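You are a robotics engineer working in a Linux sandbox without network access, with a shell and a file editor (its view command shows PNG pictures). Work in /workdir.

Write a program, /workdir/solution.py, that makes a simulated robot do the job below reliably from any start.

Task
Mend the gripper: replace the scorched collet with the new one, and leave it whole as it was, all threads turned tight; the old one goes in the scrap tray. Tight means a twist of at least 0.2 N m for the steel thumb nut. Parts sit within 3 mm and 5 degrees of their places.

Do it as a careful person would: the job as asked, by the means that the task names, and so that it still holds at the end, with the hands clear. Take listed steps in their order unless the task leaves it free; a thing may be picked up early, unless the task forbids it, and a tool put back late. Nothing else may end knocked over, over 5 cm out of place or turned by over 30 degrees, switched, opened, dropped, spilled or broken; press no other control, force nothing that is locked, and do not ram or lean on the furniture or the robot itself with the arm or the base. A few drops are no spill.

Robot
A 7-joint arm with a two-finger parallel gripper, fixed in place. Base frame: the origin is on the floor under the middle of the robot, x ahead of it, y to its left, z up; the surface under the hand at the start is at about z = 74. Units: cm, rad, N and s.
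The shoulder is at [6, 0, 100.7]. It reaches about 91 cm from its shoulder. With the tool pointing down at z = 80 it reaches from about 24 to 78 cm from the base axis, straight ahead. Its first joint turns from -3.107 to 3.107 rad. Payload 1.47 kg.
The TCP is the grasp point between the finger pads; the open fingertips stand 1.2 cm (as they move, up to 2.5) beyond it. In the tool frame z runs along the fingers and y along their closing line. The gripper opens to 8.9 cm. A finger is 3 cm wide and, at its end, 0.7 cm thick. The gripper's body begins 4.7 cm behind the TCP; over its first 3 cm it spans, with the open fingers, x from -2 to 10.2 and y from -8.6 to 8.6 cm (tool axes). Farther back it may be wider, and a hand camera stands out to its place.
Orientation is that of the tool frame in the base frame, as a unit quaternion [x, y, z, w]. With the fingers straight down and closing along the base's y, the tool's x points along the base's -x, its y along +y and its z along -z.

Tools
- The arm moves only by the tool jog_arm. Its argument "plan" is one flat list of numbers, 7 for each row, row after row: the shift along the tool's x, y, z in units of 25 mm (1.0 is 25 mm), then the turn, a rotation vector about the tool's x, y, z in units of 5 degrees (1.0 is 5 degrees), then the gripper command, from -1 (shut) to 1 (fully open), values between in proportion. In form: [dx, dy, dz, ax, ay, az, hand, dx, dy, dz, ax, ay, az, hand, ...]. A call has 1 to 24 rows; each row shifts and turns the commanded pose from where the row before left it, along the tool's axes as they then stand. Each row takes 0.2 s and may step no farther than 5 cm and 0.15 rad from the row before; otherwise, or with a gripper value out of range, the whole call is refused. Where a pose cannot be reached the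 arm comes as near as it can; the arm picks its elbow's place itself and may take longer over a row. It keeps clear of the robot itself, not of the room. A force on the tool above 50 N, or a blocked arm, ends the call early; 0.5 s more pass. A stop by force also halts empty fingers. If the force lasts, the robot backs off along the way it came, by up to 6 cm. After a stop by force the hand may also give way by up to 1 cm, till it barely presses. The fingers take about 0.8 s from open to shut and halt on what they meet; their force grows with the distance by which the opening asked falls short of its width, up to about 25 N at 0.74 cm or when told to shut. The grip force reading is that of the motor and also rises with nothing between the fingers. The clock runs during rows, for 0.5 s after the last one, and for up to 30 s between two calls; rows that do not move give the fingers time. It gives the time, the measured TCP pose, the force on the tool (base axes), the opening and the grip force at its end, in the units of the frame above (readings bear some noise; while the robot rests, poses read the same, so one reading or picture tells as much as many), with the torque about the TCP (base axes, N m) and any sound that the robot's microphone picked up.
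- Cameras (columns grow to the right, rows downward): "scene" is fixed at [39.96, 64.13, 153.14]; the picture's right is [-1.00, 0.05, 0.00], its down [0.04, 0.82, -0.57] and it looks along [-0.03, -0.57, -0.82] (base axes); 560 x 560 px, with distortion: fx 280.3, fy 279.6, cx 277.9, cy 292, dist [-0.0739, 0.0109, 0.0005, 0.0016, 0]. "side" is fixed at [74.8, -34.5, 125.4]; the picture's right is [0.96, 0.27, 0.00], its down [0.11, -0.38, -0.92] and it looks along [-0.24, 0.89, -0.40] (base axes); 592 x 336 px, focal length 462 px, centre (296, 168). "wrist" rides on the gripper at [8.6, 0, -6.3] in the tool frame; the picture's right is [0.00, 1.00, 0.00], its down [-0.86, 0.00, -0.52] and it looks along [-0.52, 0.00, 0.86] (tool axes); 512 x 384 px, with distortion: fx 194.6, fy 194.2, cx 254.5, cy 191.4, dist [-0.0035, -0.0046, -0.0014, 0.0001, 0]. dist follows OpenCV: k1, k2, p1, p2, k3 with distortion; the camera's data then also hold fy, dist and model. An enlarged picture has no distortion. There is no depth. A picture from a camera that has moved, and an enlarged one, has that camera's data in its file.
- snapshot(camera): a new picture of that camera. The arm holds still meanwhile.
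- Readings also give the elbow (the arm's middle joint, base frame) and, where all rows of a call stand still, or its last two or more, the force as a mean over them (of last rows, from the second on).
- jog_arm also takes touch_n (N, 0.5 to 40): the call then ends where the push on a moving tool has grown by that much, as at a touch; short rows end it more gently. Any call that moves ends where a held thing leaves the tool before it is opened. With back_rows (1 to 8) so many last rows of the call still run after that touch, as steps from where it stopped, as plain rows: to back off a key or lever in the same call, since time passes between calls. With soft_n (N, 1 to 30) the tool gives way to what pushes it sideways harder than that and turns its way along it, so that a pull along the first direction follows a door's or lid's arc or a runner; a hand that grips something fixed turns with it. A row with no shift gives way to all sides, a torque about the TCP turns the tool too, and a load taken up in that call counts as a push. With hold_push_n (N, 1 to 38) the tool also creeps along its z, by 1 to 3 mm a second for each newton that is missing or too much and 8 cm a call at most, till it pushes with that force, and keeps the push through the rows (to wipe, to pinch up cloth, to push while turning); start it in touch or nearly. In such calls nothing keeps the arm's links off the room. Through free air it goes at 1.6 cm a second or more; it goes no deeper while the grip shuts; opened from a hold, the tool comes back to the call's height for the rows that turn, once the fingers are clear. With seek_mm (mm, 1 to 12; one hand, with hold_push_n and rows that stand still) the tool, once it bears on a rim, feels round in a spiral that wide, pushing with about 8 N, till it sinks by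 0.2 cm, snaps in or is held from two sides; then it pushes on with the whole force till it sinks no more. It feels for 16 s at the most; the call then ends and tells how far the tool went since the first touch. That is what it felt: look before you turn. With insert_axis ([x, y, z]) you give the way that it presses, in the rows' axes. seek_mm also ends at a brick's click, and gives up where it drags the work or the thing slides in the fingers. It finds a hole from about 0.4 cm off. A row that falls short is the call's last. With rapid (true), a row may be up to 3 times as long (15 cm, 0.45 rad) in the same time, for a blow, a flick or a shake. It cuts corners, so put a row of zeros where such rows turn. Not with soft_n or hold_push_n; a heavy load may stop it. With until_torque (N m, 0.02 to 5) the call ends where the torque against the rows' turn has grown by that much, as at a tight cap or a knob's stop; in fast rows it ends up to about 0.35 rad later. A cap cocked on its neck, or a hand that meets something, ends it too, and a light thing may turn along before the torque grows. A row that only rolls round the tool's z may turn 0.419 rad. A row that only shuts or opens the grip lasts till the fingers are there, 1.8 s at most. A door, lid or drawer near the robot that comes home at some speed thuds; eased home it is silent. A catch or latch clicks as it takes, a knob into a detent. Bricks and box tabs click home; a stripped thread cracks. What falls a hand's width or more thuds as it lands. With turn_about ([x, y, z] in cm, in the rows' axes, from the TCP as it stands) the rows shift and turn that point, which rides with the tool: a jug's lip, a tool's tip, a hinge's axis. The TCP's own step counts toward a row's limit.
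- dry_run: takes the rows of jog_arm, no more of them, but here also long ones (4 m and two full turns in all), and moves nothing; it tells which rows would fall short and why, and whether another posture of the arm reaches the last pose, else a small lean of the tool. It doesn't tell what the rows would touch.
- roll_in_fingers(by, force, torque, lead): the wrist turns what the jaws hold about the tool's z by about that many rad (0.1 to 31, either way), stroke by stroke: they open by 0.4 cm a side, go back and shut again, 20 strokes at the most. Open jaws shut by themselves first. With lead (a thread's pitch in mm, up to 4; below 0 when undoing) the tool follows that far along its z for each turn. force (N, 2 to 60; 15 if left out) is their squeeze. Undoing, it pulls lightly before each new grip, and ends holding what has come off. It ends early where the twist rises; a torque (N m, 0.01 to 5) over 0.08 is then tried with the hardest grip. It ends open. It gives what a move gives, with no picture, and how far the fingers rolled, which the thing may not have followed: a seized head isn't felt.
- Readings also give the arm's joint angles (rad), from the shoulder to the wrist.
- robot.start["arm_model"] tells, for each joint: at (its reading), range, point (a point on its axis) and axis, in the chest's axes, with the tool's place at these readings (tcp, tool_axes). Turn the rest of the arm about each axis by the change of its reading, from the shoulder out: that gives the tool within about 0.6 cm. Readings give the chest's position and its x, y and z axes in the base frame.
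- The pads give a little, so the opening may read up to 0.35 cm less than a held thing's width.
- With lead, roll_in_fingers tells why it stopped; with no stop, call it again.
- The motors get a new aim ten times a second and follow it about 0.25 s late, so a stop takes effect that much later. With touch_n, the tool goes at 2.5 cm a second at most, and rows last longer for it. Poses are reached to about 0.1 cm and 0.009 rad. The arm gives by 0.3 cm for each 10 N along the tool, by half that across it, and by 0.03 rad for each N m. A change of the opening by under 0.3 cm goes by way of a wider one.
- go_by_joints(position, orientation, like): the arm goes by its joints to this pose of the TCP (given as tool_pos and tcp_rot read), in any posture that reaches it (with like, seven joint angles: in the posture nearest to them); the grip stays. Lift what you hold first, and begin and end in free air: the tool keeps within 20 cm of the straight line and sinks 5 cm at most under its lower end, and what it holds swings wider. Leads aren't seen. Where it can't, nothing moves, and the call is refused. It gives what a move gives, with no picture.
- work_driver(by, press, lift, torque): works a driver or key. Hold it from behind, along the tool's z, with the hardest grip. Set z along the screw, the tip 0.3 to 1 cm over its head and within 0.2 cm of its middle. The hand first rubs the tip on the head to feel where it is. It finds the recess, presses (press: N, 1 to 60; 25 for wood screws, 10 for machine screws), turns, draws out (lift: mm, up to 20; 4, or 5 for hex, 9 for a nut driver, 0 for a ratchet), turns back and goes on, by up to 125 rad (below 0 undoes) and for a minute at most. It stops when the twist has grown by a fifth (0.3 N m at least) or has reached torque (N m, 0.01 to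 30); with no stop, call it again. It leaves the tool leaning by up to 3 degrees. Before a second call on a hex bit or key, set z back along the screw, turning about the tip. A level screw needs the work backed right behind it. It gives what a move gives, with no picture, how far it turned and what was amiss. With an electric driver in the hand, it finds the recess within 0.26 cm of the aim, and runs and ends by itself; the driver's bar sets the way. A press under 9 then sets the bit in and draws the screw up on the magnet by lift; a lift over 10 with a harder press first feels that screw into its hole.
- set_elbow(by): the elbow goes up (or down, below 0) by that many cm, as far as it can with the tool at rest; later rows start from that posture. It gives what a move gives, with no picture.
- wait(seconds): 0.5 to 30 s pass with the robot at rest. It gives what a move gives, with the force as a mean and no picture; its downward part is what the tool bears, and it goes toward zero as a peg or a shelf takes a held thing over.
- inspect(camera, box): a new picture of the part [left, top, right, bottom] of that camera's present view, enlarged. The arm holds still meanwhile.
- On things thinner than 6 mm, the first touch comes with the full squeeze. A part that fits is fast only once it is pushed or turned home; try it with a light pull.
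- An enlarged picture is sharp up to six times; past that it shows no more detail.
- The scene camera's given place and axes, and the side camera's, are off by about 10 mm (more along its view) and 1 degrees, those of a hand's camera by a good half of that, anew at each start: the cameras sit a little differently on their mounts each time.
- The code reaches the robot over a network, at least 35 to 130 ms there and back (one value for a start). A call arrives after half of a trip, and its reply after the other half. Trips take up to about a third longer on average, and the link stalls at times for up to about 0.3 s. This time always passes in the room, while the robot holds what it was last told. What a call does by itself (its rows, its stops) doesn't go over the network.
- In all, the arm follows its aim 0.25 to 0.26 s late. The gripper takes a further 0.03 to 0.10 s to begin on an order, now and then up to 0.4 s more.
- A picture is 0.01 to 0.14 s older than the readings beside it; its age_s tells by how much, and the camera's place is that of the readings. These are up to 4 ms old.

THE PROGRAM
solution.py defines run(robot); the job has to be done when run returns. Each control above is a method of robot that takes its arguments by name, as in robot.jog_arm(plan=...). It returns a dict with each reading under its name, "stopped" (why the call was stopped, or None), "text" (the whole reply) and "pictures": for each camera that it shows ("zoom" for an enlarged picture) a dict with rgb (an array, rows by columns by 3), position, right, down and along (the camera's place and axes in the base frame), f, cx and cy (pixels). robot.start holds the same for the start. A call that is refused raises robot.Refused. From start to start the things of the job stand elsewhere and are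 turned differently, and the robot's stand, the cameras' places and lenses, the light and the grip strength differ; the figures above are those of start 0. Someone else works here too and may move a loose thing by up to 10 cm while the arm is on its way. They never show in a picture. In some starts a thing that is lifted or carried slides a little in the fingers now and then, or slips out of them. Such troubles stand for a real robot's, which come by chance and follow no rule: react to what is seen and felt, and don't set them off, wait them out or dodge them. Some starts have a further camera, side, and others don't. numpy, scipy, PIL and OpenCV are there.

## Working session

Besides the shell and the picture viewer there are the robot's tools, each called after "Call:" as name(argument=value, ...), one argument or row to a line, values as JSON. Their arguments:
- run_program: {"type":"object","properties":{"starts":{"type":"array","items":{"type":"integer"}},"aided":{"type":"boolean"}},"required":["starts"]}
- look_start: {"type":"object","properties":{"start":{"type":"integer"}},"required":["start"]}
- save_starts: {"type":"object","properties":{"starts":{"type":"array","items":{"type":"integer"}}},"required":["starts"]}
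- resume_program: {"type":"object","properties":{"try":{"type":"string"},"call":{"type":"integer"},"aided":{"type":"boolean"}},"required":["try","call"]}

Start 0 reads:
t: 0.0
tool_pos: [18.95, 40.18, 110.83]
tcp_rot: [0.0, 1.0, 0.0, 0.0]
contact_force: [-0.5, -0.4, 0.4]
torque: [0.03, -0.02, -0.01]
gripper_width: 8.87
grasp_force: 0.2
joint angles: [1.25, -0.182, 0.009, 1.831, 0.002, 1.492, -1.885]
elbow: [5.98, -0.26, 130.66]
chest position: [0.0, 0.0, 100.69]
chest axes: [[1.0, 0.0, 0.0], [0.0, 1.0, 0.0], [0.0, 0.0, 1.0]]
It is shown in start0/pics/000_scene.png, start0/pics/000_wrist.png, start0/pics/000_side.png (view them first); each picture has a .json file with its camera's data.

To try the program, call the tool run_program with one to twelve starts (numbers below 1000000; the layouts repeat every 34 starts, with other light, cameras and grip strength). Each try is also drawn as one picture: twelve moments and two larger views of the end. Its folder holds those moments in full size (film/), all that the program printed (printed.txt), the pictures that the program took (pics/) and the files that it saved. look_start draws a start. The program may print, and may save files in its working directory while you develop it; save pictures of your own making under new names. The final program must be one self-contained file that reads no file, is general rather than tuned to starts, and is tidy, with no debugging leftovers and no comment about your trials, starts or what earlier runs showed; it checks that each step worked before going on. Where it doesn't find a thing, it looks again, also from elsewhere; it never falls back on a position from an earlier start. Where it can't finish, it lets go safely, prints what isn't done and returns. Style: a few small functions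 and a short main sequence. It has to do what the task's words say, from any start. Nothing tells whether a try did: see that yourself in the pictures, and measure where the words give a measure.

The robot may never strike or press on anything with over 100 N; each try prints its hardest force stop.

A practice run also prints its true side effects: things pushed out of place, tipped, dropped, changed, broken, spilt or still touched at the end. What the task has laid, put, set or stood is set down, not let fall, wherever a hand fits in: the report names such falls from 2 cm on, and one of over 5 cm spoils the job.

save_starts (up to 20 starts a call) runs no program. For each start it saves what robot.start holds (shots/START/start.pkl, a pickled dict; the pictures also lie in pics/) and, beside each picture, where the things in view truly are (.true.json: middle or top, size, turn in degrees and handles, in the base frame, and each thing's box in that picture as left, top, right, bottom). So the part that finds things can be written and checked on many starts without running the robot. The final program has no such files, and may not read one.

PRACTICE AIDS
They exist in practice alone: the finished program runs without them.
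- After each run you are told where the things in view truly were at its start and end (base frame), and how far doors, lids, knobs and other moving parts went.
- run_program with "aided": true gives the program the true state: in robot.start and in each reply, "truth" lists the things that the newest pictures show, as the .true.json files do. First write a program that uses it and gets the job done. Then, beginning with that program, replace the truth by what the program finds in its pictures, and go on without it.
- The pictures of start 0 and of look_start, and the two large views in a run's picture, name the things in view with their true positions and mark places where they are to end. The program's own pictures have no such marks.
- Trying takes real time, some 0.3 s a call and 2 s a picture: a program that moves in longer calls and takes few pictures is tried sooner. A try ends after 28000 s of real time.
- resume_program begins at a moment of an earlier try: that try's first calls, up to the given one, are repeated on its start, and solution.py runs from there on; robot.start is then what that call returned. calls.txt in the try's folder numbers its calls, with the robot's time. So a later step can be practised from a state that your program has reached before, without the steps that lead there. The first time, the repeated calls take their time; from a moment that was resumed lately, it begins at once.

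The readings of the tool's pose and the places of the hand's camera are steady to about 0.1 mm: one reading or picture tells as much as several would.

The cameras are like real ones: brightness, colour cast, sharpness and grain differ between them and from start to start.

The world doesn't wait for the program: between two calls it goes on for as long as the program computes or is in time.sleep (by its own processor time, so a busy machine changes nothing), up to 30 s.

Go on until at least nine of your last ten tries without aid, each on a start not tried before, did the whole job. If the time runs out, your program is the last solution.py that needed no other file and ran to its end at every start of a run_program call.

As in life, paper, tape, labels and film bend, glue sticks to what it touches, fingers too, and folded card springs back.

```bash
cd /workdir; ls -laR . | head -50; cat start0/pics/*.json
```

```text
.:
total 16
drwxr-xr-x  4 agent agent 4096 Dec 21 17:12 .
drwxr-xr-x 22 root  root  4096 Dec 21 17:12 ..
drwxr-xr-x  2 agent agent 4096 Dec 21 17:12 pics
drwxr-xr-x  3 agent agent 4096 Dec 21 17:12 start0

./pics:
total 8
drwxr-xr-x 2 agent agent 4096 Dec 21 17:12 .
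drwxr-xr-x 4 agent agent 4096 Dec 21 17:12 ..

./start0:
total 12
drwxr-xr-x 3 agent agent 4096 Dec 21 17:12 .
drwxr-xr-x 4 agent agent 4096 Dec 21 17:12 ..
drwxr-xr-x 2 agent agent 4096 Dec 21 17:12 pics

./start0/pics:
total 956
drwxr-xr-x 2 agent agent   4096 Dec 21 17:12 .
drwxr-xr-x 3 agent agent   4096 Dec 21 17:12 ..
-rw-r--r-- 1 agent agent    273 Jan  1  1970 000_scene.json
-rw-r--r-- 1 agent agent 430746 Jan  1  1970 000_scene.png
-rw-r--r-- 1 agent agent    193 Jan  1  1970 000_side.json
-rw-r--r-- 1 agent agent 272692 Jan  1  1970 000_side.png
-rw-r--r-- 1 agent agent    271 Jan  1  1970 000_wrist.json
-rw-r--r-- 1 agent agent 245785 Jan  1  1970 000_wrist.png
{"position": [39.96, 64.13, 153.14], "right": [-0.999, 0.0452, 0.0], "down": [0.0371, 0.8193, -0.5722], "along": [-0.0259, -0.5716, -0.8201], "f": 280.3, "cx": 277.9, "cy": 292.0, "fy": 279.6, "dist": [-0.0739, 0.0109, 0.0005, 0.0016, 0], "model": "radial", "age_s": 0.052}{"position": [74.8, -34.5, 125.4], "right": [0.9641, 0.2654, 0.0], "down": [0.1052, -0.3821, -0.9181], "along": [-0.2436, 0.8852, -0.3963], "f": 461.6, "cx": 296.0, "cy": 168.0, "age_s": 0.075}{"position": [10.33, 40.1, 117.19], "right": [0.001, 1.0, 0.0014], "down": [0.8553, -0.0015, 0.5183], "along": [0.5183, 0.0006, -0.8553], "f": 194.6, "cx": 254.5, "cy": 191.4, "fy": 194.2, "dist": [-0.0035, -0.0046, -0.0014, 0.0001, 0], "model": "radial", "age_s": 0.038}
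```

View /workdir/start0/pics/000_scene.png

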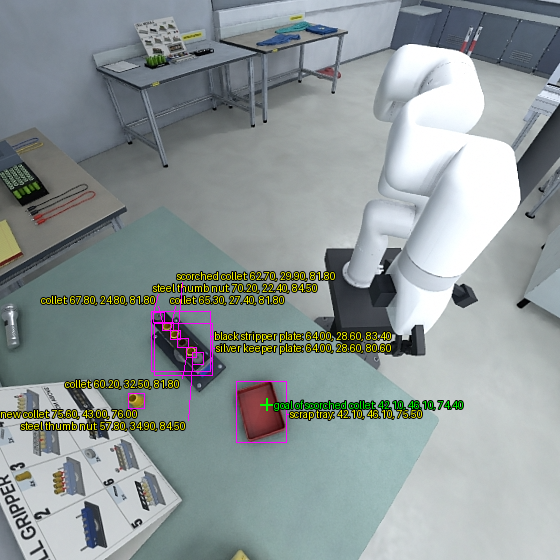

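View /workdir/start0/pics/000_wrist.png

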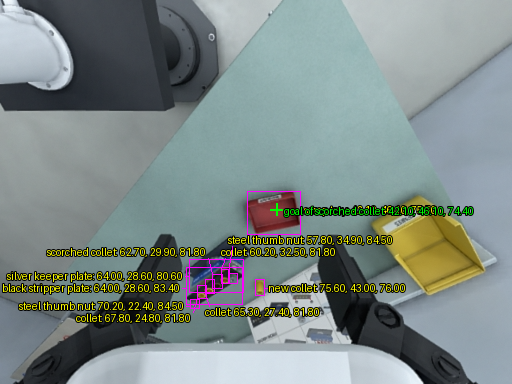

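View /workdir/start0/pics/000_side.png

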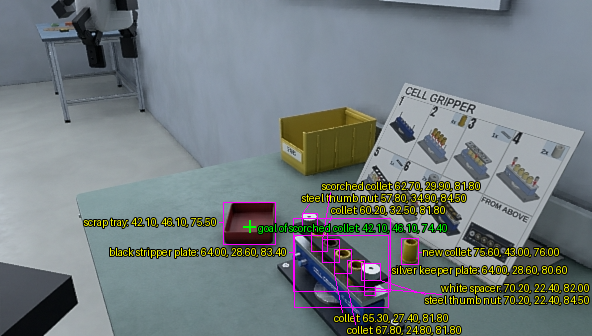

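Call:
save_starts(
  starts=[0,1,2,3,4,5,6,7,8,9,10,11,12,13,14,15,16,17,18,19],
)

```text
shots/0: start.pkl, pics/000_scene.true.json, pics/000_wrist.true.json, pics/000_side.true.json
shots/1: start.pkl, pics/000_scene.true.json, pics/000_wrist.true.json, pics/000_side.true.json
shots/2: start.pkl, pics/000_scene.true.json, pics/000_wrist.true.json, pics/000_side.true.json
shots/3: start.pkl, pics/000_scene.true.json, pics/000_wrist.true.json, pics/000_side.true.json
shots/4: start.pkl, pics/000_scene.true.json, pics/000_wrist.true.json, pics/000_side.true.json
shots/5: start.pkl, pics/000_scene.true.json, pics/000_wrist.true.json, pics/000_side.true.json
shots/6: start.pkl, pics/000_scene.true.json, pics/000_wrist.true.json, pics/000_side.true.json
shots/7: start.pkl, pics/000_scene.true.json, pics/000_wrist.true.json, pics/000_side.true.json
shots/8: start.pkl, pics/000_scene.true.json, pics/000_wrist.true.json, pics/000_side.true.json
shots/9: start.pkl, pics/000_scene.true.json, pics/000_wrist.true.json, pics/000_side.true.json
shots/10: start.pkl, pics/000_scene.true.json, pics/000_wrist.true.json, pics/000_side.true.json
shots/11: start.pkl, pics/000_scene.true.json, pics/000_wrist.true.json, pics/000_side.true.json
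shots/12: start.pkl, pics/000_scene.true.json, pics/000_wrist.true.json, pics/000_side.true.json
shots/13: start.pkl, pics/000_scene.true.json, pics/000_wrist.true.json, pics/000_side.true.json
shots/14: start.pkl, pics/000_scene.true.json, pics/000_wrist.true.json, pics/000_side.true.json
shots/15: start.pkl, pics/000_scene.true.json, pics/000_wrist.true.json, pics/000_side.true.json
shots/16: start.pkl, pics/000_scene.true.json, pics/000_wrist.true.json, pics/000_side.true.json
shots/17: start.pkl, pics/000_scene.true.json, pics/000_wrist.true.json, pics/000_side.true.json
shots/18: start.pkl, pics/000_scene.true.json, pics/000_wrist.true.json, pics/000_side.true.json
shots/19: start.pkl, pics/000_scene.true.json, pics/000_wrist.true.json, pics/000_side.true.json
```

```bash
cd /workdir; ls -R shots | head -40; for f in shots/0/pics/*.true.json; do echo $f; cat $f; echo; done; nproc; free -g; python3 -c "import cv2, scipy, numpy, sys; print(cv2.__version__, scipy.__version__, numpy.__version__, sys.version)"; pip list 2>/dev/null
```

```text
shots:
0
1
10
11
12
13
14
15
16
17
18
19
2
3
4
5
6
7
8
9

shots/0:
pics
start.pkl

shots/0/pics:
000_scene.json
000_scene.png
000_scene.true.json
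000_side.json
000_side.png
000_side.true.json
000_wrist.json
000_wrist.png
000_wrist.true.json

shots/1:
pics
start.pkl
shots/0/pics/000_scene.true.json
{"time_s": 0.0, "things": [{"name": "collet", "centre": [60.2, 32.5, 81.8], "size": [3.3, 3.3, 4.0], "yaw": -45.0, "tilt": 0, "foot_top_z": [79.8, 83.8], "box": [186, 347, 196, 357]}, {"name": "new collet", "centre": [75.6, 43.0, 76.0], "size": [3.3, 3.3, 4.0], "yaw": -157.0, "tilt": 0, "foot_top_z": [74.0, 78.0], "box": [128, 393, 144, 408]}, {"name": "collet", "centre": [65.3, 27.4, 81.8], "size": [3.3, 3.3, 4.0], "yaw": -45.0, "tilt": 0, "foot_top_z": [79.8, 83.8], "box": [170, 330, 180, 339]}, {"name": "collet", "centre": [67.8, 24.8, 81.8], "size": [3.3, 3.3, 4.0], "yaw": -45.0, "tilt": 0, "foot_top_z": [79.8, 83.8], "box": [162, 322, 173, 330]}, {"name": "silver keeper plate", "centre": [64.0, 28.6, 80.6], "size": [20.5, 4.8, 0.8], "yaw": -45.0, "tilt": 0, "foot_top_z": [80.2, 81.0], "box": [154, 323, 212, 375]}, {"name": "black stripper plate", "centre": [64.0, 28.6, 83.4], "size": [20.5, 4.8, 0.8], "yaw": -45.0, "tilt": 0, "foot_top_z": [83.0, 83.8], "box": [151, 311, 210, 371]}, {"name": "white spacer", "centre": [70.2, 22.4, 82.0], "size": [1.6, 1.6, 2.0], "yaw": -45.0, "tilt": 0, "foot_top_z": [81.0, 83.0]}, {"name": "steel thumb nut", "centre": [57.8, 34.9, 84.5], "size": [2.7, 2.7, 1.5], "yaw": -45.0, "tilt": 0, "foot_top_z": [83.8, 85.3], "box": [192, 352, 203, 364]}, {"name": "steel thumb nut", "centre": [70.2, 22.4, 84.5], "size": [2.7, 2.7, 1.5], "yaw": -45.0, "tilt": 0, "foot_top_z": [83.8, 85.3], "box": [153, 312, 164, 322]}, {"name": "scorched collet", "centre": [62.7, 29.9, 81.8], "size": [3.3, 3.3, 4.0], "yaw": -45.0, "tilt": 0, "foot_top_z": [79.8, 83.8], "box": [177, 338, 188, 347]}, {"name": "scrap",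 "top": [42.1, 46.1, 74.4], "size": [12.4, 9.4], "yaw": -74.0}, {"name": "scrap tray", "centre": [42.1, 46.1, 75.5], "size": [13.0, 10.0, 3.0], "yaw": -74.0, "tilt": 0, "foot_top_z": [74.0, 77.0], "box": [236, 381, 286, 442]}]}
shots/0/pics/000_side.true.json
{"time_s": 0.0, "things": [{"name": "collet", "centre": [60.2, 32.5, 81.8], "size": [3.3, 3.3, 4.0], "yaw": -45.0, "tilt": 0, "foot_top_z": [79.8, 83.8], "box": [311, 229, 327, 251]}, {"name": "new collet", "centre": [75.6, 43.0, 76.0], "size": [3.3, 3.3, 4.0], "yaw": -157.0, "tilt": 0, "foot_top_z": [74.0, 78.0], "box": [401, 238, 418, 264]}, {"name": "collet", "centre": [65.3, 27.4, 81.8], "size": [3.3, 3.3, 4.0], "yaw": -45.0, "tilt": 0, "foot_top_z": [79.8, 83.8], "box": [334, 249, 351, 273]}, {"name": "collet", "centre": [67.8, 24.8, 81.8], "size": [3.3, 3.3, 4.0], "yaw": -45.0, "tilt": 0, "foot_top_z": [79.8, 83.8], "box": [347, 260, 364, 286]}, {"name": "silver keeper plate", "centre": [64.0, 28.6, 80.6], "size": [20.5, 4.8, 0.8], "yaw": -45.0, "tilt": 0, "foot_top_z": [80.2, 81.0], "box": [294, 235, 388, 307]}, {"name": "black stripper plate", "centre": [64.0, 28.6, 83.4], "size": [20.5, 4.8, 0.8], "yaw": -45.0, "tilt": 0, "foot_top_z": [83.0, 83.8], "box": [293, 218, 390, 291]}, {"name": "white spacer", "centre": [70.2, 22.4, 82.0], "size": [1.6, 1.6, 2.0], "yaw": -45.0, "tilt": 0, "foot_top_z": [81.0, 83.0], "box": [364, 287, 375, 295]}, {"name": "steel thumb nut", "centre": [57.8, 34.9, 84.5], "size": [2.7, 2.7, 1.5], "yaw": -45.0, "tilt": 0, "foot_top_z": [83.8, 85.3], "box": [302, 213, 317, 226]}, {"name": "steel thumb nut", "centre": [70.2, 22.4, 84.5], "size": [2.7, 2.7, 1.5], "yaw": -45.0, "tilt": 0, "foot_top_z": [83.8, 85.3], "box": [361, 263, 380, 280]}, {"name": "scorched collet", "centre": [62.7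, 29.9, 81.8], "size": [3.3, 3.3, 4.0], "yaw": -45.0, "tilt": 0, "foot_top_z": [79.8, 83.8], "box": [322, 239, 339, 262]}, {"name": "scrap", "top": [42.1, 46.1, 74.4], "size": [12.4, 9.4], "yaw": -74.0}, {"name": "scrap tray", "centre": [42.1, 46.1, 75.5], "size": [13.0, 10.0, 3.0], "yaw": -74.0, "tilt": 0, "foot_top_z": [74.0, 77.0], "box": [223, 202, 275, 244]}]}
shots/0/pics/000_wrist.true.json
{"time_s": 0.0, "things": [{"name": "collet", "centre": [60.2, 32.5, 81.8], "size": [3.3, 3.3, 4.0], "yaw": -45.0, "tilt": 0, "foot_top_z": [79.8, 83.8], "box": [221, 269, 229, 283]}, {"name": "new collet", "centre": [75.6, 43.0, 76.0], "size": [3.3, 3.3, 4.0], "yaw": -157.0, "tilt": 0, "foot_top_z": [74.0, 78.0], "box": [255, 279, 264, 295]}, {"name": "collet", "centre": [65.3, 27.4, 81.8], "size": [3.3, 3.3, 4.0], "yaw": -45.0, "tilt": 0, "foot_top_z": [79.8, 83.8], "box": [205, 279, 214, 293]}, {"name": "collet", "centre": [67.8, 24.8, 81.8], "size": [3.3, 3.3, 4.0], "yaw": -45.0, "tilt": 0, "foot_top_z": [79.8, 83.8], "box": [197, 285, 206, 298]}, {"name": "silver keeper plate", "centre": [64.0, 28.6, 80.6], "size": [20.5, 4.8, 0.8], "yaw": -45.0, "tilt": 0, "foot_top_z": [80.2, 81.0], "box": [189, 259, 243, 292]}, {"name": "black stripper plate", "centre": [64.0, 28.6, 83.4], "size": [20.5, 4.8, 0.8], "yaw": -45.0, "tilt": 0, "foot_top_z": [83.0, 83.8], "box": [186, 267, 242, 304]}, {"name": "white spacer", "centre": [70.2, 22.4, 82.0], "size": [1.6, 1.6, 2.0], "yaw": -45.0, "tilt": 0, "foot_top_z": [81.0, 83.0]}, {"name": "steel thumb nut", "centre": [57.8, 34.9, 84.5], "size": [2.7, 2.7, 1.5], "yaw": -45.0, "tilt": 0, "foot_top_z": [83.8, 85.3], "box": [228, 273, 237, 283]}, {"name": "steel thumb nut", "centre": [70.2, 22.4, 84.5], "size": [2.7, 2.7, 1.5], "yaw": -45.0,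 "tilt": 0, "foot_top_z": [83.8, 85.3], "box": [190, 299, 199, 308]}, {"name": "scorched collet", "centre": [62.7, 29.9, 81.8], "size": [3.3, 3.3, 4.0], "yaw": -45.0, "tilt": 0, "foot_top_z": [79.8, 83.8], "box": [212, 274, 222, 288]}, {"name": "scrap", "top": [42.1, 46.1, 74.4], "size": [12.4, 9.4], "yaw": -74.0}, {"name": "scrap tray", "centre": [42.1, 46.1, 75.5], "size": [13.0, 10.0, 3.0], "yaw": -74.0, "tilt": 0, "foot_top_z": [74.0, 77.0], "box": [247, 191, 300, 234]}]}
2
               total        used        free      shared  buff/cache   available
Mem:               3           0           3           0           0           3
Swap:              0           0           0
4.12.0 1.16.1 2.3.5 3.13.15 (main, Aug  5 2026, 12:25:43) [GCC 15.3.0]
```

Call:
save_starts(
  starts=[20,21,22,23,24,25,26,27,28,29,30,31,32,33,34,35,36,37,38,39],
)

```text
shots/20: start.pkl, pics/000_scene.true.json, pics/000_wrist.true.json, pics/000_side.true.json
shots/21: start.pkl, pics/000_scene.true.json, pics/000_wrist.true.json, pics/000_side.true.json
shots/22: start.pkl, pics/000_scene.true.json, pics/000_wrist.true.json, pics/000_side.true.json
shots/23: start.pkl, pics/000_scene.true.json, pics/000_wrist.true.json, pics/000_side.true.json
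shots/24: start.pkl, pics/000_scene.true.json, pics/000_wrist.true.json, pics/000_side.true.json
shots/25: start.pkl, pics/000_scene.true.json, pics/000_wrist.true.json, pics/000_side.true.json
shots/26: start.pkl, pics/000_scene.true.json, pics/000_wrist.true.json, pics/000_side.true.json
shots/27: start.pkl, pics/000_scene.true.json, pics/000_wrist.true.json, pics/000_side.true.json
shots/28: start.pkl, pics/000_scene.true.json, pics/000_wrist.true.json, pics/000_side.true.json
shots/29: start.pkl, pics/000_scene.true.json, pics/000_wrist.true.json, pics/000_side.true.json
shots/30: start.pkl, pics/000_scene.true.json, pics/000_wrist.true.json, pics/000_side.true.json
shots/31: start.pkl, pics/000_scene.true.json, pics/000_wrist.true.json, pics/000_side.true.json
shots/32: start.pkl, pics/000_scene.true.json, pics/000_wrist.true.json, pics/000_side.true.json
shots/33: start.pkl, pics/000_scene.true.json, pics/000_wrist.true.json, pics/000_side.true.json
shots/34: start.pkl, pics/000_scene.true.json, pics/000_wrist.true.json, pics/000_side.true.json
shots/35: start.pkl, pics/000_scene.true.json, pics/000_wrist.true.json, pics/000_side.true.json
shots/36: start.pkl, pics/000_scene.true.json, pics/000_wrist.true.json, pics/000_side.true.json
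shots/37: start.pkl, pics/000_scene.true.json, pics/000_wrist.true.json, pics/000_side.true.json
shots/38: start.pkl, pics/000_scene.true.json, pics/000_wrist.true.json, pics/000_side.true.json
shots/39: start.pkl, pics/000_scene.true.json, pics/000_wrist.true.json, pics/000_side.true.json
```

```bash
cd /workdir; mkdir -p w; cat > w/summ.py <<'E'
import json,glob,pickle,sys,os
import numpy as np
for s in range(40):
    T={}
    fs=sorted(glob.glob(f'shots/{s}/pics/*.true.json'))
    seen=[]
    for f in fs:
        for t in json.load(open(f))['things']:
            k=(t['name'],tuple(t.get('centre',t.get('top'))))
            T[k]=t
    d=pickle.load(open(f'shots/{s}/start.pkl','rb'))
    print(s,list(d['pictures']),d['tool_pos'],d['tcp_rot'])
    for k,t in sorted(T.items()):
        if t['name'] in('collet','scrap'):continue
        print('   ',t['name'],k[1],t['size'],t['yaw'])
    print('    ncollet',sum(k[0]=='collet' for k in T))
E
python3 w/summ.py | head -150; python3 -c "
import pickle
d=pickle.load(open('shots/0/start.pkl','rb'))
for k,v in d.items():
    if k!='pictures': print(k,v)
for k,v in d['pictures'].items(): print(k,{a:b for a,b in v.items() if a!='rgb'})
"
```

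```text
0 ['scene', 'wrist', 'side'] [18.95, 40.18, 110.83] [0.0, 1.0, 0.0, 0.0]
    black stripper plate (64.0, 28.6, 83.4) [20.5, 4.8, 0.8] -45.0
    new collet (75.6, 43.0, 76.0) [3.3, 3.3, 4.0] -157.0
    scorched collet (62.7, 29.9, 81.8) [3.3, 3.3, 4.0] -45.0
    scrap tray (42.1, 46.1, 75.5) [13.0, 10.0, 3.0] -74.0
    silver keeper plate (64.0, 28.6, 80.6) [20.5, 4.8, 0.8] -45.0
    steel thumb nut (57.8, 34.9, 84.5) [2.7, 2.7, 1.5] -45.0
    steel thumb nut (70.2, 22.4, 84.5) [2.7, 2.7, 1.5] -45.0
    white spacer (70.2, 22.4, 82.0) [1.6, 1.6, 2.0] -45.0
    ncollet 3
1 ['scene', 'wrist', 'side'] [33.76, -25.46, 113.33] [-0.001, 1.0, 0.001, 0.0]
    black stripper plate (60.5, -15.0, 83.4) [20.5, 4.8, 0.8] -90.0
    new collet (71.0, -11.0, 76.0) [3.3, 3.3, 4.0] 139.0
    scorched collet (60.5, -13.2, 81.8) [3.3, 3.3, 4.0] -90.0
    silver keeper plate (60.5, -15.0, 80.6) [20.5, 4.8, 0.8] -90.0
    steel thumb nut (60.5, -23.8, 84.5) [2.7, 2.7, 1.5] -90.0
    steel thumb nut (60.5, -6.2, 84.5) [2.7, 2.7, 1.5] -90.0
    white spacer (60.5, -6.2, 82.0) [1.6, 1.6, 2.0] -90.0
    ncollet 3
2 ['scene', 'wrist', 'side'] [39.17, 0.32, 109.4] [0.0, 1.0, 0.0, 0.0]
    black stripper plate (64.0, 28.6, 83.4) [20.5, 4.8, 0.8] -45.0
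    new collet (81.7, 22.8, 76.0) [3.3, 3.3, 4.0] -35.0
    scorched collet (62.7, 29.9, 81.8) [3.3, 3.3, 4.0] -45.0
    silver keeper plate (64.0, 28.6, 80.6) [20.5, 4.8, 0.8] -45.0
    steel thumb nut (57.8, 34.9, 84.5) [2.7, 2.7, 1.5] -45.0
    steel thumb nut (70.2, 22.4, 84.5) [2.7, 2.7, 1.5] -45.0
    white spacer (57.8, 34.9, 82.0) [1.6, 1.6, 2.0] -45.0
    white spacer (70.2, 22.4, 82.0) [1.6, 1.6, 2.0] -45.0
    ncollet 3
3 ['scene', 'wrist', 'side'] [34.41, -24.8, 113.41] [0.0, 1.0, 0.0, 0.0]
    black stripper plate (60.5, -25.0, 83.4) [20.5, 4.8, 0.8] -90.0
    new collet (54.6, -47.9, 76.0) [3.3, 3.3, 4.0] -165.0
    scorched collet (60.5, -23.2, 81.8) [3.3, 3.3, 4.0] -90.0
    silver keeper plate (60.5, -25.0, 80.6) [20.5, 4.8, 0.8] -90.0
    steel thumb nut (60.5, -33.8, 84.5) [2.7, 2.7, 1.5] -90.0
    steel thumb nut (60.5, -16.2, 84.5) [2.7, 2.7, 1.5] -90.0
    white spacer (60.5, -33.8, 82.0) [1.6, 1.6, 2.0] -90.0
    ncollet 3
4 ['scene', 'wrist', 'side'] [11.2, 51.48, 109.82] [0.0, 1.0, 0.0, 0.0]
    black stripper plate (60.5, 32.2, 83.4) [20.5, 4.8, 0.8] -45.0
    new collet (63.6, 14.9, 76.0) [3.3, 3.3, 4.0] 13.0
    scorched collet (59.2, 33.4, 81.8) [3.3, 3.3, 4.0] -45.0
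    scrap tray (38.6, 46.0, 75.5) [13.0, 10.0, 3.0] -72.0
    silver keeper plate (60.5, 32.2, 80.6) [20.5, 4.8, 0.8] -45.0
    steel thumb nut (54.2, 38.4, 84.5) [2.7, 2.7, 1.5] -45.0
    steel thumb nut (66.7, 26.0, 84.5) [2.7, 2.7, 1.5] -45.0
    white spacer (54.2, 38.4, 82.0) [1.6, 1.6, 2.0] -45.0
    white spacer (66.7, 26.0, 82.0) [1.6, 1.6, 2.0] -45.0
    ncollet 3
5 ['scene', 'wrist', 'side'] [37.91, 9.87, 113.34] [0.0, 1.0, 0.0, 0.0]
    black stripper plate (60.5, -10.0, 83.4) [20.5, 4.8, 0.8] -90.0
    new collet (74.1, -20.8, 76.0) [3.3, 3.3, 4.0] -122.0
    scorched collet (60.5, -8.2, 81.8) [3.3, 3.3, 4.0] -90.0
    scrap tray (53.8, 16.7, 75.5) [13.0, 10.0, 3.0] -98.0
    silver keeper plate (60.5, -10.0, 80.6) [20.5, 4.8, 0.8] -90.0
    steel thumb nut (60.5, -18.8, 84.5) [2.7, 2.7, 1.5] -90.0
    steel thumb nut (60.5, -1.2, 84.5) [2.7, 2.7, 1.5] -90.0
    white spacer (60.5, -18.8, 82.0) [1.6, 1.6, 2.0] -90.0
    white spacer (60.5, -1.2, 82.0) [1.6, 1.6, 2.0] -90.0
    ncollet 3
6 ['scene', 'wrist', 'side'] [40.57, 22.28, 105.05] [0.0, 1.0, 0.0, 0.0]
    black stripper plate (56.9, 42.8, 83.4) [20.5, 4.8, 0.8] -45.0
    new collet (63.5, 47.3, 76.0) [3.3, 3.3, 4.0] -4.0
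    scorched collet (55.6, 44.1, 81.8) [3.3, 3.3, 4.0] -45.0
    silver keeper plate (56.9, 42.8, 80.6) [20.5, 4.8, 0.8] -45.0
    steel thumb nut (50.7, 49.0, 84.5) [2.7, 2.7, 1.5] -45.0
    steel thumb nut (63.1, 36.6, 84.5) [2.7, 2.7, 1.5] -45.0
    white spacer (63.1, 36.6, 82.0) [1.6, 1.6, 2.0] -45.0
    ncollet 3
7 ['scene', 'wrist', 'side'] [36.1, -28.95, 109.43] [0.0, 1.0, 0.0, 0.0]
    black stripper plate (60.5, -20.0, 83.4) [20.5, 4.8, 0.8] -90.0
    new collet (57.9, -37.4, 76.0) [3.3, 3.3, 4.0] 109.0
    scorched collet (60.5, -18.2, 81.8) [3.3, 3.3, 4.0] -90.0
    silver keeper plate (60.5, -20.0, 80.6) [20.5, 4.8, 0.8] -90.0
    steel thumb nut (60.5, -28.8, 84.5) [2.7, 2.7, 1.5] -90.0
    steel thumb nut (60.5, -11.2, 84.5) [2.7, 2.7, 1.5] -90.0
    white spacer (60.5, -28.8, 82.0) [1.6, 1.6, 2.0] -90.0
    white spacer (60.5, -11.2, 82.0) [1.6, 1.6, 2.0] -90.0
    ncollet 3
8 ['scene', 'wrist', 'side'] [29.81, -39.31, 112.69] [0.0, 1.0, 0.0, 0.0]
    black stripper plate (60.5, -30.0, 83.4) [20.5, 4.8, 0.8] -90.0
    new collet (68.1, -37.8, 76.0) [3.3, 3.3, 4.0] 137.0
    scorched collet (60.5, -28.2, 81.8) [3.3, 3.3, 4.0] -90.0
    silver keeper plate (60.5, -30.0, 80.6) [20.5, 4.8, 0.8] -90.0
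    steel thumb nut (60.5, -38.8, 84.5) [2.7, 2.7, 1.5] -90.0
    steel thumb nut (60.5, -21.2, 84.5) [2.7, 2.7, 1.5] -90.0
    white spacer (60.5, -38.8, 82.0) [1.6, 1.6, 2.0] -90.0
    ncollet 3
9 ['scene', 'wrist', 'side'] [38.82, 4.99, 110.29] [0.0, 1.0, 0.0, 0.0]
    black stripper plate (64.0, 28.6, 83.4) [20.5, 4.8, 0.8] -45.0
    new collet (68.9, 39.2, 76.0) [3.3, 3.3, 4.0] -57.0
    scorched collet (62.7, 29.9, 81.8) [3.3, 3.3, 4.0] -45.0
    silver keeper plate (64.0, 28.6, 80.6) [20.5, 4.8, 0.8] -45.0
    steel thumb nut (57.8, 34.9, 84.5) [2.7, 2.7, 1.5] -45.0
    steel thumb nut (70.2, 22.4, 84.5) [2.7, 2.7, 1.5] -45.0
    white spacer (57.8, 34.9, 82.0) [1.6, 1.6, 2.0] -45.0
    ncollet 3
10 ['scene', 'wrist', 'side'] [41.02, 10.3, 113.99] [0.0, 1.0, 0.0, 0.0]
    black stripper plate (60.5, 39.2, 83.4) [20.5, 4.8, 0.8] -45.0
    new collet (61.2, 55.7, 76.0) [3.3, 3.3, 4.0] -105.0
    scorched collet (59.2, 40.5, 81.8) [3.3, 3.3, 4.0] -45.0
    silver keeper plate (60.5, 39.2, 80.6) [20.5, 4.8, 0.8] -45.0
    steel thumb nut (54.2, 45.5, 84.5) [2.7, 2.7, 1.5] -45.0
    steel thumb nut (66.7, 33.0, 84.5) [2.7, 2.7, 1.5] -45.0
    white spacer (66.7, 33.0, 82.0) [1.6, 1.6, 2.0] -45.0
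    ncollet 3
11 ['scene', 'wrist', 'side'] [33.65, 31.78, 112.83] [0.0, 1.0, 0.0, 0.0]
    black stripper plate (56.9, 35.7, 83.4) [20.5, 4.8, 0.8] -45.0
    new collet (84.5, 26.3, 76.0) [3.3, 3.3, 4.0] 7.0
    scorched collet (55.6, 37.0, 81.8) [3.3, 3.3, 4.0] -45.0
    silver keeper plate (56.9, 35.7, 80.6) [20.5, 4.8, 0.8] -45.0
    steel thumb nut (50.7, 41.9, 84.5) [2.7, 2.7, 1.5] -45.0
    steel thumb nut (63.1, 29.5, 84.5) [2.7, 2.7, 1.5] -45.0
    white spacer (50.7, 41.9, 82.0) [1.6, 1.6, 2.0] -45.0
    white spacer (63.1, 29.5, 82.0) [1.6, 1.6, 2.0] -45.0
    ncollet 3
12 ['scene', 'wrist', 'side'] [39.09, 2.37, 112.04] [0.001, 1.0, 0.001, 0.0]
    black stripper plate (60.5, -15.0, 83.4) [20.5, 4.8, 0.8] -90.0
    new collet (43.2, -14.1, 76.0) [3.3, 3.3, 4.0] 162.0
    scorched collet (60.5, -13.2, 81.8) [3.3, 3.3, 4.0] -90.0
    scrap tray (52.4, 12.0, 75.5) [13.0, 10.0, 3.0] -52.0
    silver keeper plate (60.5, -15.0, 80.6) [20.5, 4.8, 0.8] -90.0
    steel thumb nut (60.5, -23.8, 84.5) [2.7, 2.7, 1.5] -90.0
    steel thumb nut (60.5, -6.2, 84.5) [2.7, 2.7, 1.5] -90.0
    white spacer (60.5, -23.8, 82.0) [1.6, 1.6, 2.0] -90.0
    white spacer (60.5, -6.2, 82.0) [1.6, 1.6, 2.0] -90.0
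    ncollet 3
13 ['scene', 'wrist', 'side'] [34.2, -36.91, 113.73] [-0.001, 1.0, 0.0, 0.0]
    black stripper plate (60.5, -15.0, 83.4) [20.5, 4.8, 0.8] -90.0
    new collet (71.0, -37.8, 76.0) [3.3, 3.3, 4.0] -165.0
    scorched collet (60.5, -13.2, 81.8) [3.3, 3.3, 4.0] -90.0
    silver keeper plate (60.5, -15.0, 80.6) [20.5, 4.8, 0.8] -90.0
    steel thumb nut (60.5, -23.8, 84.5) [2.7, 2.7, 1.5] -90.0
    steel thumb nut (60.5, -6.2, 84.5) [2.7, 2.7, 1.5] -90.0
    white spacer (60.5, -23.8, 82.0) [1.6, 1.6, 2.0] -90.0
    white spacer (60.5, -6.2, 82.0) [1.6, 1.6, 2.0] -90.0
    ncollet 3
14 ['scene', 'wrist', 'side'] [42.99, -2.69, 104.6] [0.0, 1.0, 0.0, 0.0]
    black stripper plate (64.0, 28.6, 83.4) [20.5, 4.8, 0.8] -45.0
    new collet (84.3, 13.2, 76.0) [3.3, 3.3, 4.0] 47.0
    scorched collet (62.7, 29.9, 81.8) [3.3, 3.3, 4.0] -45.0
    silver keeper plate (64.0, 28.6, 80.6) [20.5, 4.8, 0.8] -45.0
    steel thumb nut (57.8, 34.9, 84.5) [2.7, 2.7, 1.5] -45.0
    steel thumb nut (70.2, 22.4, 84.5) [2.7, 2.7, 1.5] -45.0
    white spacer (57.8, 34.9, 82.0) [1.6, 1.6, 2.0] -45.0
    ncollet 3
15 ['scene', 'wrist', 'side'] [7.63, 34.97, 103.91] [0.0, 1.0, 0.0, 0.0]
    black stripper plate (56.9, 42.8, 83.4) [20.5, 4.8, 0.8] -45.0
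    new collet (44.1, 33.2, 76.0) [3.3, 3.3, 4.0] 82.0
    scorched collet (55.6, 44.1, 81.8) [3.3, 3.3, 4.0] -45.0
stopped None
text t: 0.0
tool_pos: [18.95, 40.18, 110.83]
tcp_rot: [0.0, 1.0, 0.0, 0.0]
contact_force: [-0.5, -0.4, 0.4]
torque: [0.03, -0.02, -0.01]
gripper_width: 8.87
grasp_force: 0.2
joint angles: [1.25, -0.182, 0.009, 1.831, 0.002, 1.492, -1.885]
elbow: [5.98, -0.26, 130.66]
chest position: [0.0, 0.0, 100.69]
chest axes: [[1.0, 0.0, 0.0], [0.0, 1.0, 0.0], [0.0, 0.0, 1.0]]
t 0.0
tool_pos [18.95, 40.18, 110.83]
tcp_rot [0.0, 1.0, 0.0, 0.0]
contact_force [-0.5, -0.4, 0.4]
torque [0.03, -0.02, -0.01]
gripper_width 8.87
grasp_force 0.2
joint angles [1.25, -0.182, 0.009, 1.831, 0.002, 1.492, -1.885]
elbow [5.98, -0.26, 130.66]
chest position [0.0, 0.0, 100.69]
chest axes [[1.0, 0.0, 0.0], [0.0, 1.0, 0.0], [0.0, 0.0, 1.0]]
arm_model {'at': [1.24878, -0.18186, 0.00873, 1.83102, 0.00157, 1.49243, -1.88426], 'range': [[-3.05433, 3.05433], [-2.02458, 2.05949], [-3.05433, 3.05433], [-0.05236, 3.15905], [-3.05433, 3.05433], [-1.65806, 3.10669], [-3.05433, 3.05433]], 'point': [[6.0, 0.0, 0.0], [6.0, 0.0, 0.0], [4.32, -5.03, 28.82], [5.91, -0.12, 29.77], [16.62, 32.94, 34.81], [16.62, 32.94, 34.81], [18.96, 40.17, 25.11]], 'axis': [[0.0, 0.0, 1.0], [-0.9486, 0.3165, 0.0], [-0.0573, -0.1716, 0.9835], [-0.9513, 0.3083, -0.0016], [0.3075, 0.9483, -0.0782], [-0.9513, 0.3084, 0.0], [0.0001, 0.0001, -1.0]], 'slides': [False, False, False, False, False, False, False], 'tcp': [18.96, 40.18, 10.13], 'tool_axes': [[-1.0, 0.0001, -0.0001], [0.0001, 1.0, 0.0001], [0.0001, 0.0001, -1.0]]}
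scene {'position': array([ 39.96,  64.13, 153.14]), 'right': array([-0.999 ,  0.0452,  0.    ]), 'down': array([ 0.0371,  0.8193, -0.5722]), 'along': array([-0.0259, -0.5716, -0.8201]), 'f': 280.3, 'cx': 277.9, 'cy': 292.0, 'fy': 279.6, 'dist': array([-0.0739,  0.0109,  0.0005,  0.0016,  0.    ]), 'model': 'radial', 'age_s': 0.052}
wrist {'position': array([ 10.33,  40.1 , 117.19]), 'right': array([0.001 , 1.    , 0.0014]), 'down': array([ 0.8553, -0.0015,  0.5183]), 'along': array([ 5.183e-01,  6.000e-04, -8.553e-01]), 'f': 194.6, 'cx': 254.5, 'cy': 191.4, 'fy': 194.2, 'dist': array([-0.0035, -0.0046, -0.0014,  0.0001,  0.    ]), 'model': 'radial', 'age_s': 0.038}
side {'position': array([ 74.8, -34.5, 125.4]), 'right': array([0.9641, 0.2654, 0.    ]), 'down': array([ 0.1052, -0.3821, -0.9181]), 'along': array([-0.2436,  0.8852, -0.3963]), 'f': 461.6, 'cx': 296.0, 'cy': 168.0, 'age_s': 0.075}
```

```bash
cd /workdir; cat > w/summ.py <<'E'
import json,glob,pickle,sys,os
import numpy as np
for s in range(40):
    T={}
    fs=sorted(glob.glob(f'shots/{s}/pics/*.true.json'))
    for f in fs:
        for t in json.load(open(f))['things']:
            k=(t['name'],tuple(t.get('centre',t.get('top'))))
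            T[k]=t
    d=pickle.load(open(f'shots/{s}/start.pkl','rb'))
    g=lambda n:[(k[1][:2],t['yaw']) for k,t in T.items() if k[0]==n]
    print(s,len(d['pictures']),d['tool_pos'],'plate',g('black stripper plate'),'sc',g('scorched collet')[0][0],'new',g('new collet'),'tray',g('scrap tray'), set(k[0] for k in T)-{'collet','scrap','scrap tray','black stripper plate','scorched collet','new collet','white spacer','steel thumb nut','silver keeper plate'})
E
python3 w/summ.py
python3 - <<'E'
import cv2,numpy as np
for cam,sz in (('scene',(400,400)),('wrist',(400,300)),('side',(444,252))):
    ims=[cv2.resize(cv2.imread(f'/workdir/shots/{s}/pics/000_{cam}.png'),sz,interpolation=cv2.INTER_AREA) for s in range(16)]
    cv2.imwrite(f'/workdir/w/m_{cam}.png',np.vstack([np.hstack(ims[i*4:i*4+4]) for i in range(4)]))
E
```

```text
0 3 [18.95, 40.18, 110.83] plate [((64.0, 28.6), -45.0)] sc (62.7, 29.9) new [((75.6, 43.0), -157.0)] tray [((42.1, 46.1), -74.0)] set()
1 3 [33.76, -25.46, 113.33] plate [((60.5, -15.0), -90.0)] sc (60.5, -13.2) new [((71.0, -11.0), 139.0)] tray [] set()
2 3 [39.17, 0.32, 109.4] plate [((64.0, 28.6), -45.0)] sc (62.7, 29.9) new [((81.7, 22.8), -35.0)] tray [] set()
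3 3 [34.41, -24.8, 113.41] plate [((60.5, -25.0), -90.0)] sc (60.5, -23.2) new [((54.6, -47.9), -165.0)] tray [] set()
4 3 [11.2, 51.48, 109.82] plate [((60.5, 32.2), -45.0)] sc (59.2, 33.4) new [((63.6, 14.9), 13.0)] tray [((38.6, 46.0), -72.0)] set()
5 3 [37.91, 9.87, 113.34] plate [((60.5, -10.0), -90.0)] sc (60.5, -8.2) new [((74.1, -20.8), -122.0)] tray [((53.8, 16.7), -98.0)] set()
6 3 [40.57, 22.28, 105.05] plate [((56.9, 42.8), -45.0)] sc (55.6, 44.1) new [((63.5, 47.3), -4.0)] tray [] set()
7 3 [36.1, -28.95, 109.43] plate [((60.5, -20.0), -90.0)] sc (60.5, -18.2) new [((57.9, -37.4), 109.0)] tray [] set()
8 3 [29.81, -39.31, 112.69] plate [((60.5, -30.0), -90.0)] sc (60.5, -28.2) new [((68.1, -37.8), 137.0)] tray [] set()
9 3 [38.82, 4.99, 110.29] plate [((64.0, 28.6), -45.0)] sc (62.7, 29.9) new [((68.9, 39.2), -57.0)] tray [] set()
10 3 [41.02, 10.3, 113.99] plate [((60.5, 39.2), -45.0)] sc (59.2, 40.5) new [((61.2, 55.7), -105.0)] tray [] set()
11 3 [33.65, 31.78, 112.83] plate [((56.9, 35.7), -45.0)] sc (55.6, 37.0) new [((84.5, 26.3), 7.0)] tray [] set()
12 3 [39.09, 2.37, 112.04] plate [((60.5, -15.0), -90.0)] sc (60.5, -13.2) new [((43.2, -14.1), 162.0)] tray [((52.4, 12.0), -52.0)] set()
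13 3 [34.2, -36.91, 113.73] plate [((60.5, -15.0), -90.0)] sc (60.5, -13.2) new [((71.0, -37.8), -165.0)] tray [] set()
14 3 [42.99, -2.69, 104.6] plate [((64.0, 28.6), -45.0)] sc (62.7, 29.9) new [((84.3, 13.2), 47.0)] tray [] set()
15 3 [7.63, 34.97, 103.91] plate [((56.9, 42.8), -45.0)] sc (55.6, 44.1) new [((44.1, 33.2), 82.0)] tray [] set()
16 3 [39.02, -3.63, 109.6] plate [((60.5, -20.0), -90.0)] sc (60.5, -18.2) new [((73.5, -39.1), 134.0)] tray [((60.2, 4.7), -97.0)] set()
17 3 [40.82, -12.98, 112.9] plate [((60.5, -15.0), -90.0)] sc (60.5, -13.2) new [((71.0, -37.5), 162.0)] tray [] set()
18 3 [25.69, 46.48, 106.84] plate [((60.5, 32.2), -45.0)] sc (59.2, 33.4) new [((84.2, 23.1), 138.0)] tray [((46.9, 56.8), -53.0)] set()
19 3 [28.61, 33.8, 107.4] plate [((25.0, 60.5), 0.0)] sc (23.2, 60.5) new [((45.0, 53.2), 135.0)] tray [] set()
20 3 [38.69, 13.68, 109.91] plate [((60.5, -15.0), -90.0)] sc (60.5, -13.2) new [((71.6, -12.2), 85.0)] tray [((55.2, 9.3), -83.0)] set()
21 3 [18.3, 30.87, 104.6] plate [((30.0, 60.5), 0.0)] sc (28.2, 60.5) new [((37.0, 45.0), 176.0)] tray [] set()
22 3 [30.26, 43.8, 105.97] plate [((64.0, 35.7), -45.0)] sc (62.7, 37.0) new [((55.7, 29.8), 82.0)] tray [((42.8, 54.5), -46.0)] set()
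23 3 [42.2, -13.31, 106.53] plate [((60.5, -20.0), -90.0)] sc (60.5, -18.2) new [((44.1, -24.2), 23.0)] tray [((60.3, 3.7), -83.0)] set()
24 3 [9.58, 39.27, 112.13] plate [((56.9, 35.7), -45.0)] sc (55.6, 37.0) new [((54.1, 50.2), 153.0)] tray [] set()
25 3 [38.95, 3.69, 112.49] plate [((60.5, 39.2), -45.0)] sc (59.2, 40.5) new [((77.3, 27.8), 88.0)] tray [] set()
26 3 [24.3, 30.9, 105.79] plate [((56.9, 42.8), -45.0)] sc (55.6, 44.1) new [((80.8, 37.4), 28.0)] tray [] set()
27 3 [39.06, 3.14, 104.88] plate [((60.5, -20.0), -90.0)] sc (60.5, -18.2) new [((46.4, -36.1), 3.0)] tray [((68.8, 10.8), -103.0)] set()
28 3 [18.77, 30.76, 111.24] plate [((64.0, 35.7), -45.0)] sc (62.7, 37.0) new [((56.0, 32.1), 13.0)] tray [] set()
29 3 [37.67, 16.93, 108.18] plate [((56.9, 42.8), -45.0)] sc (55.6, 44.1) new [((73.1, 38.1), 30.0)] tray [] set()
30 3 [41.18, 1.41, 112.95] plate [((56.9, 42.8), -45.0)] sc (55.6, 44.1) new [((35.6, 41.2), -51.0)] tray [] set()
31 3 [37.05, 3.57, 111.75] plate [((56.9, 35.7), -45.0)] sc (55.6, 37.0) new [((40.9, 38.2), -100.0)] tray [] set()
32 3 [14.78, 38.83, 113.23] plate [((64.0, 28.6), -45.0)] sc (62.7, 29.9) new [((80.3, 16.1), -144.0)] tray [] set()
33 3 [23.67, 31.02, 105.07] plate [((64.0, 28.6), -45.0)] sc (62.7, 29.9) new [((73.7, 29.7), -1.0)] tray [] set()
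34 3 [22.52, 44.75, 106.42] plate [((64.0, 28.6), -45.0)] sc (62.7, 29.9) new [((75.6, 43.0), -157.0)] tray [((42.1, 46.1), -74.0)] set()
35 3 [37.57, 7.36, 108.93] plate [((60.5, -15.0), -90.0)] sc (60.5, -13.2) new [((71.0, -11.0), 139.0)] tray [((62.1, 6.3), -100.0)] set()
36 3 [49.85, 1.86, 103.49] plate [((64.0, 28.6), -45.0)] sc (62.7, 29.9) new [((81.7, 22.8), -35.0)] tray [] set()
37 3 [42.94, 1.02, 111.95] plate [((60.5, -25.0), -90.0)] sc (60.5, -23.2) new [((54.6, -47.8), -165.0)] tray [] set()
38 3 [29.29, 41.5, 108.85] plate [((60.5, 32.2), -45.0)] sc (59.2, 33.4) new [((63.6, 14.9), 13.0)] tray [((38.6, 46.0), -72.0)] set()
39 3 [38.92, 4.2, 110.36] plate [((60.5, -10.0), -90.0)] sc (60.5, -8.2) new [((74.1, -20.8), -122.0)] tray [((53.8, 16.7), -98.0)] set()
```

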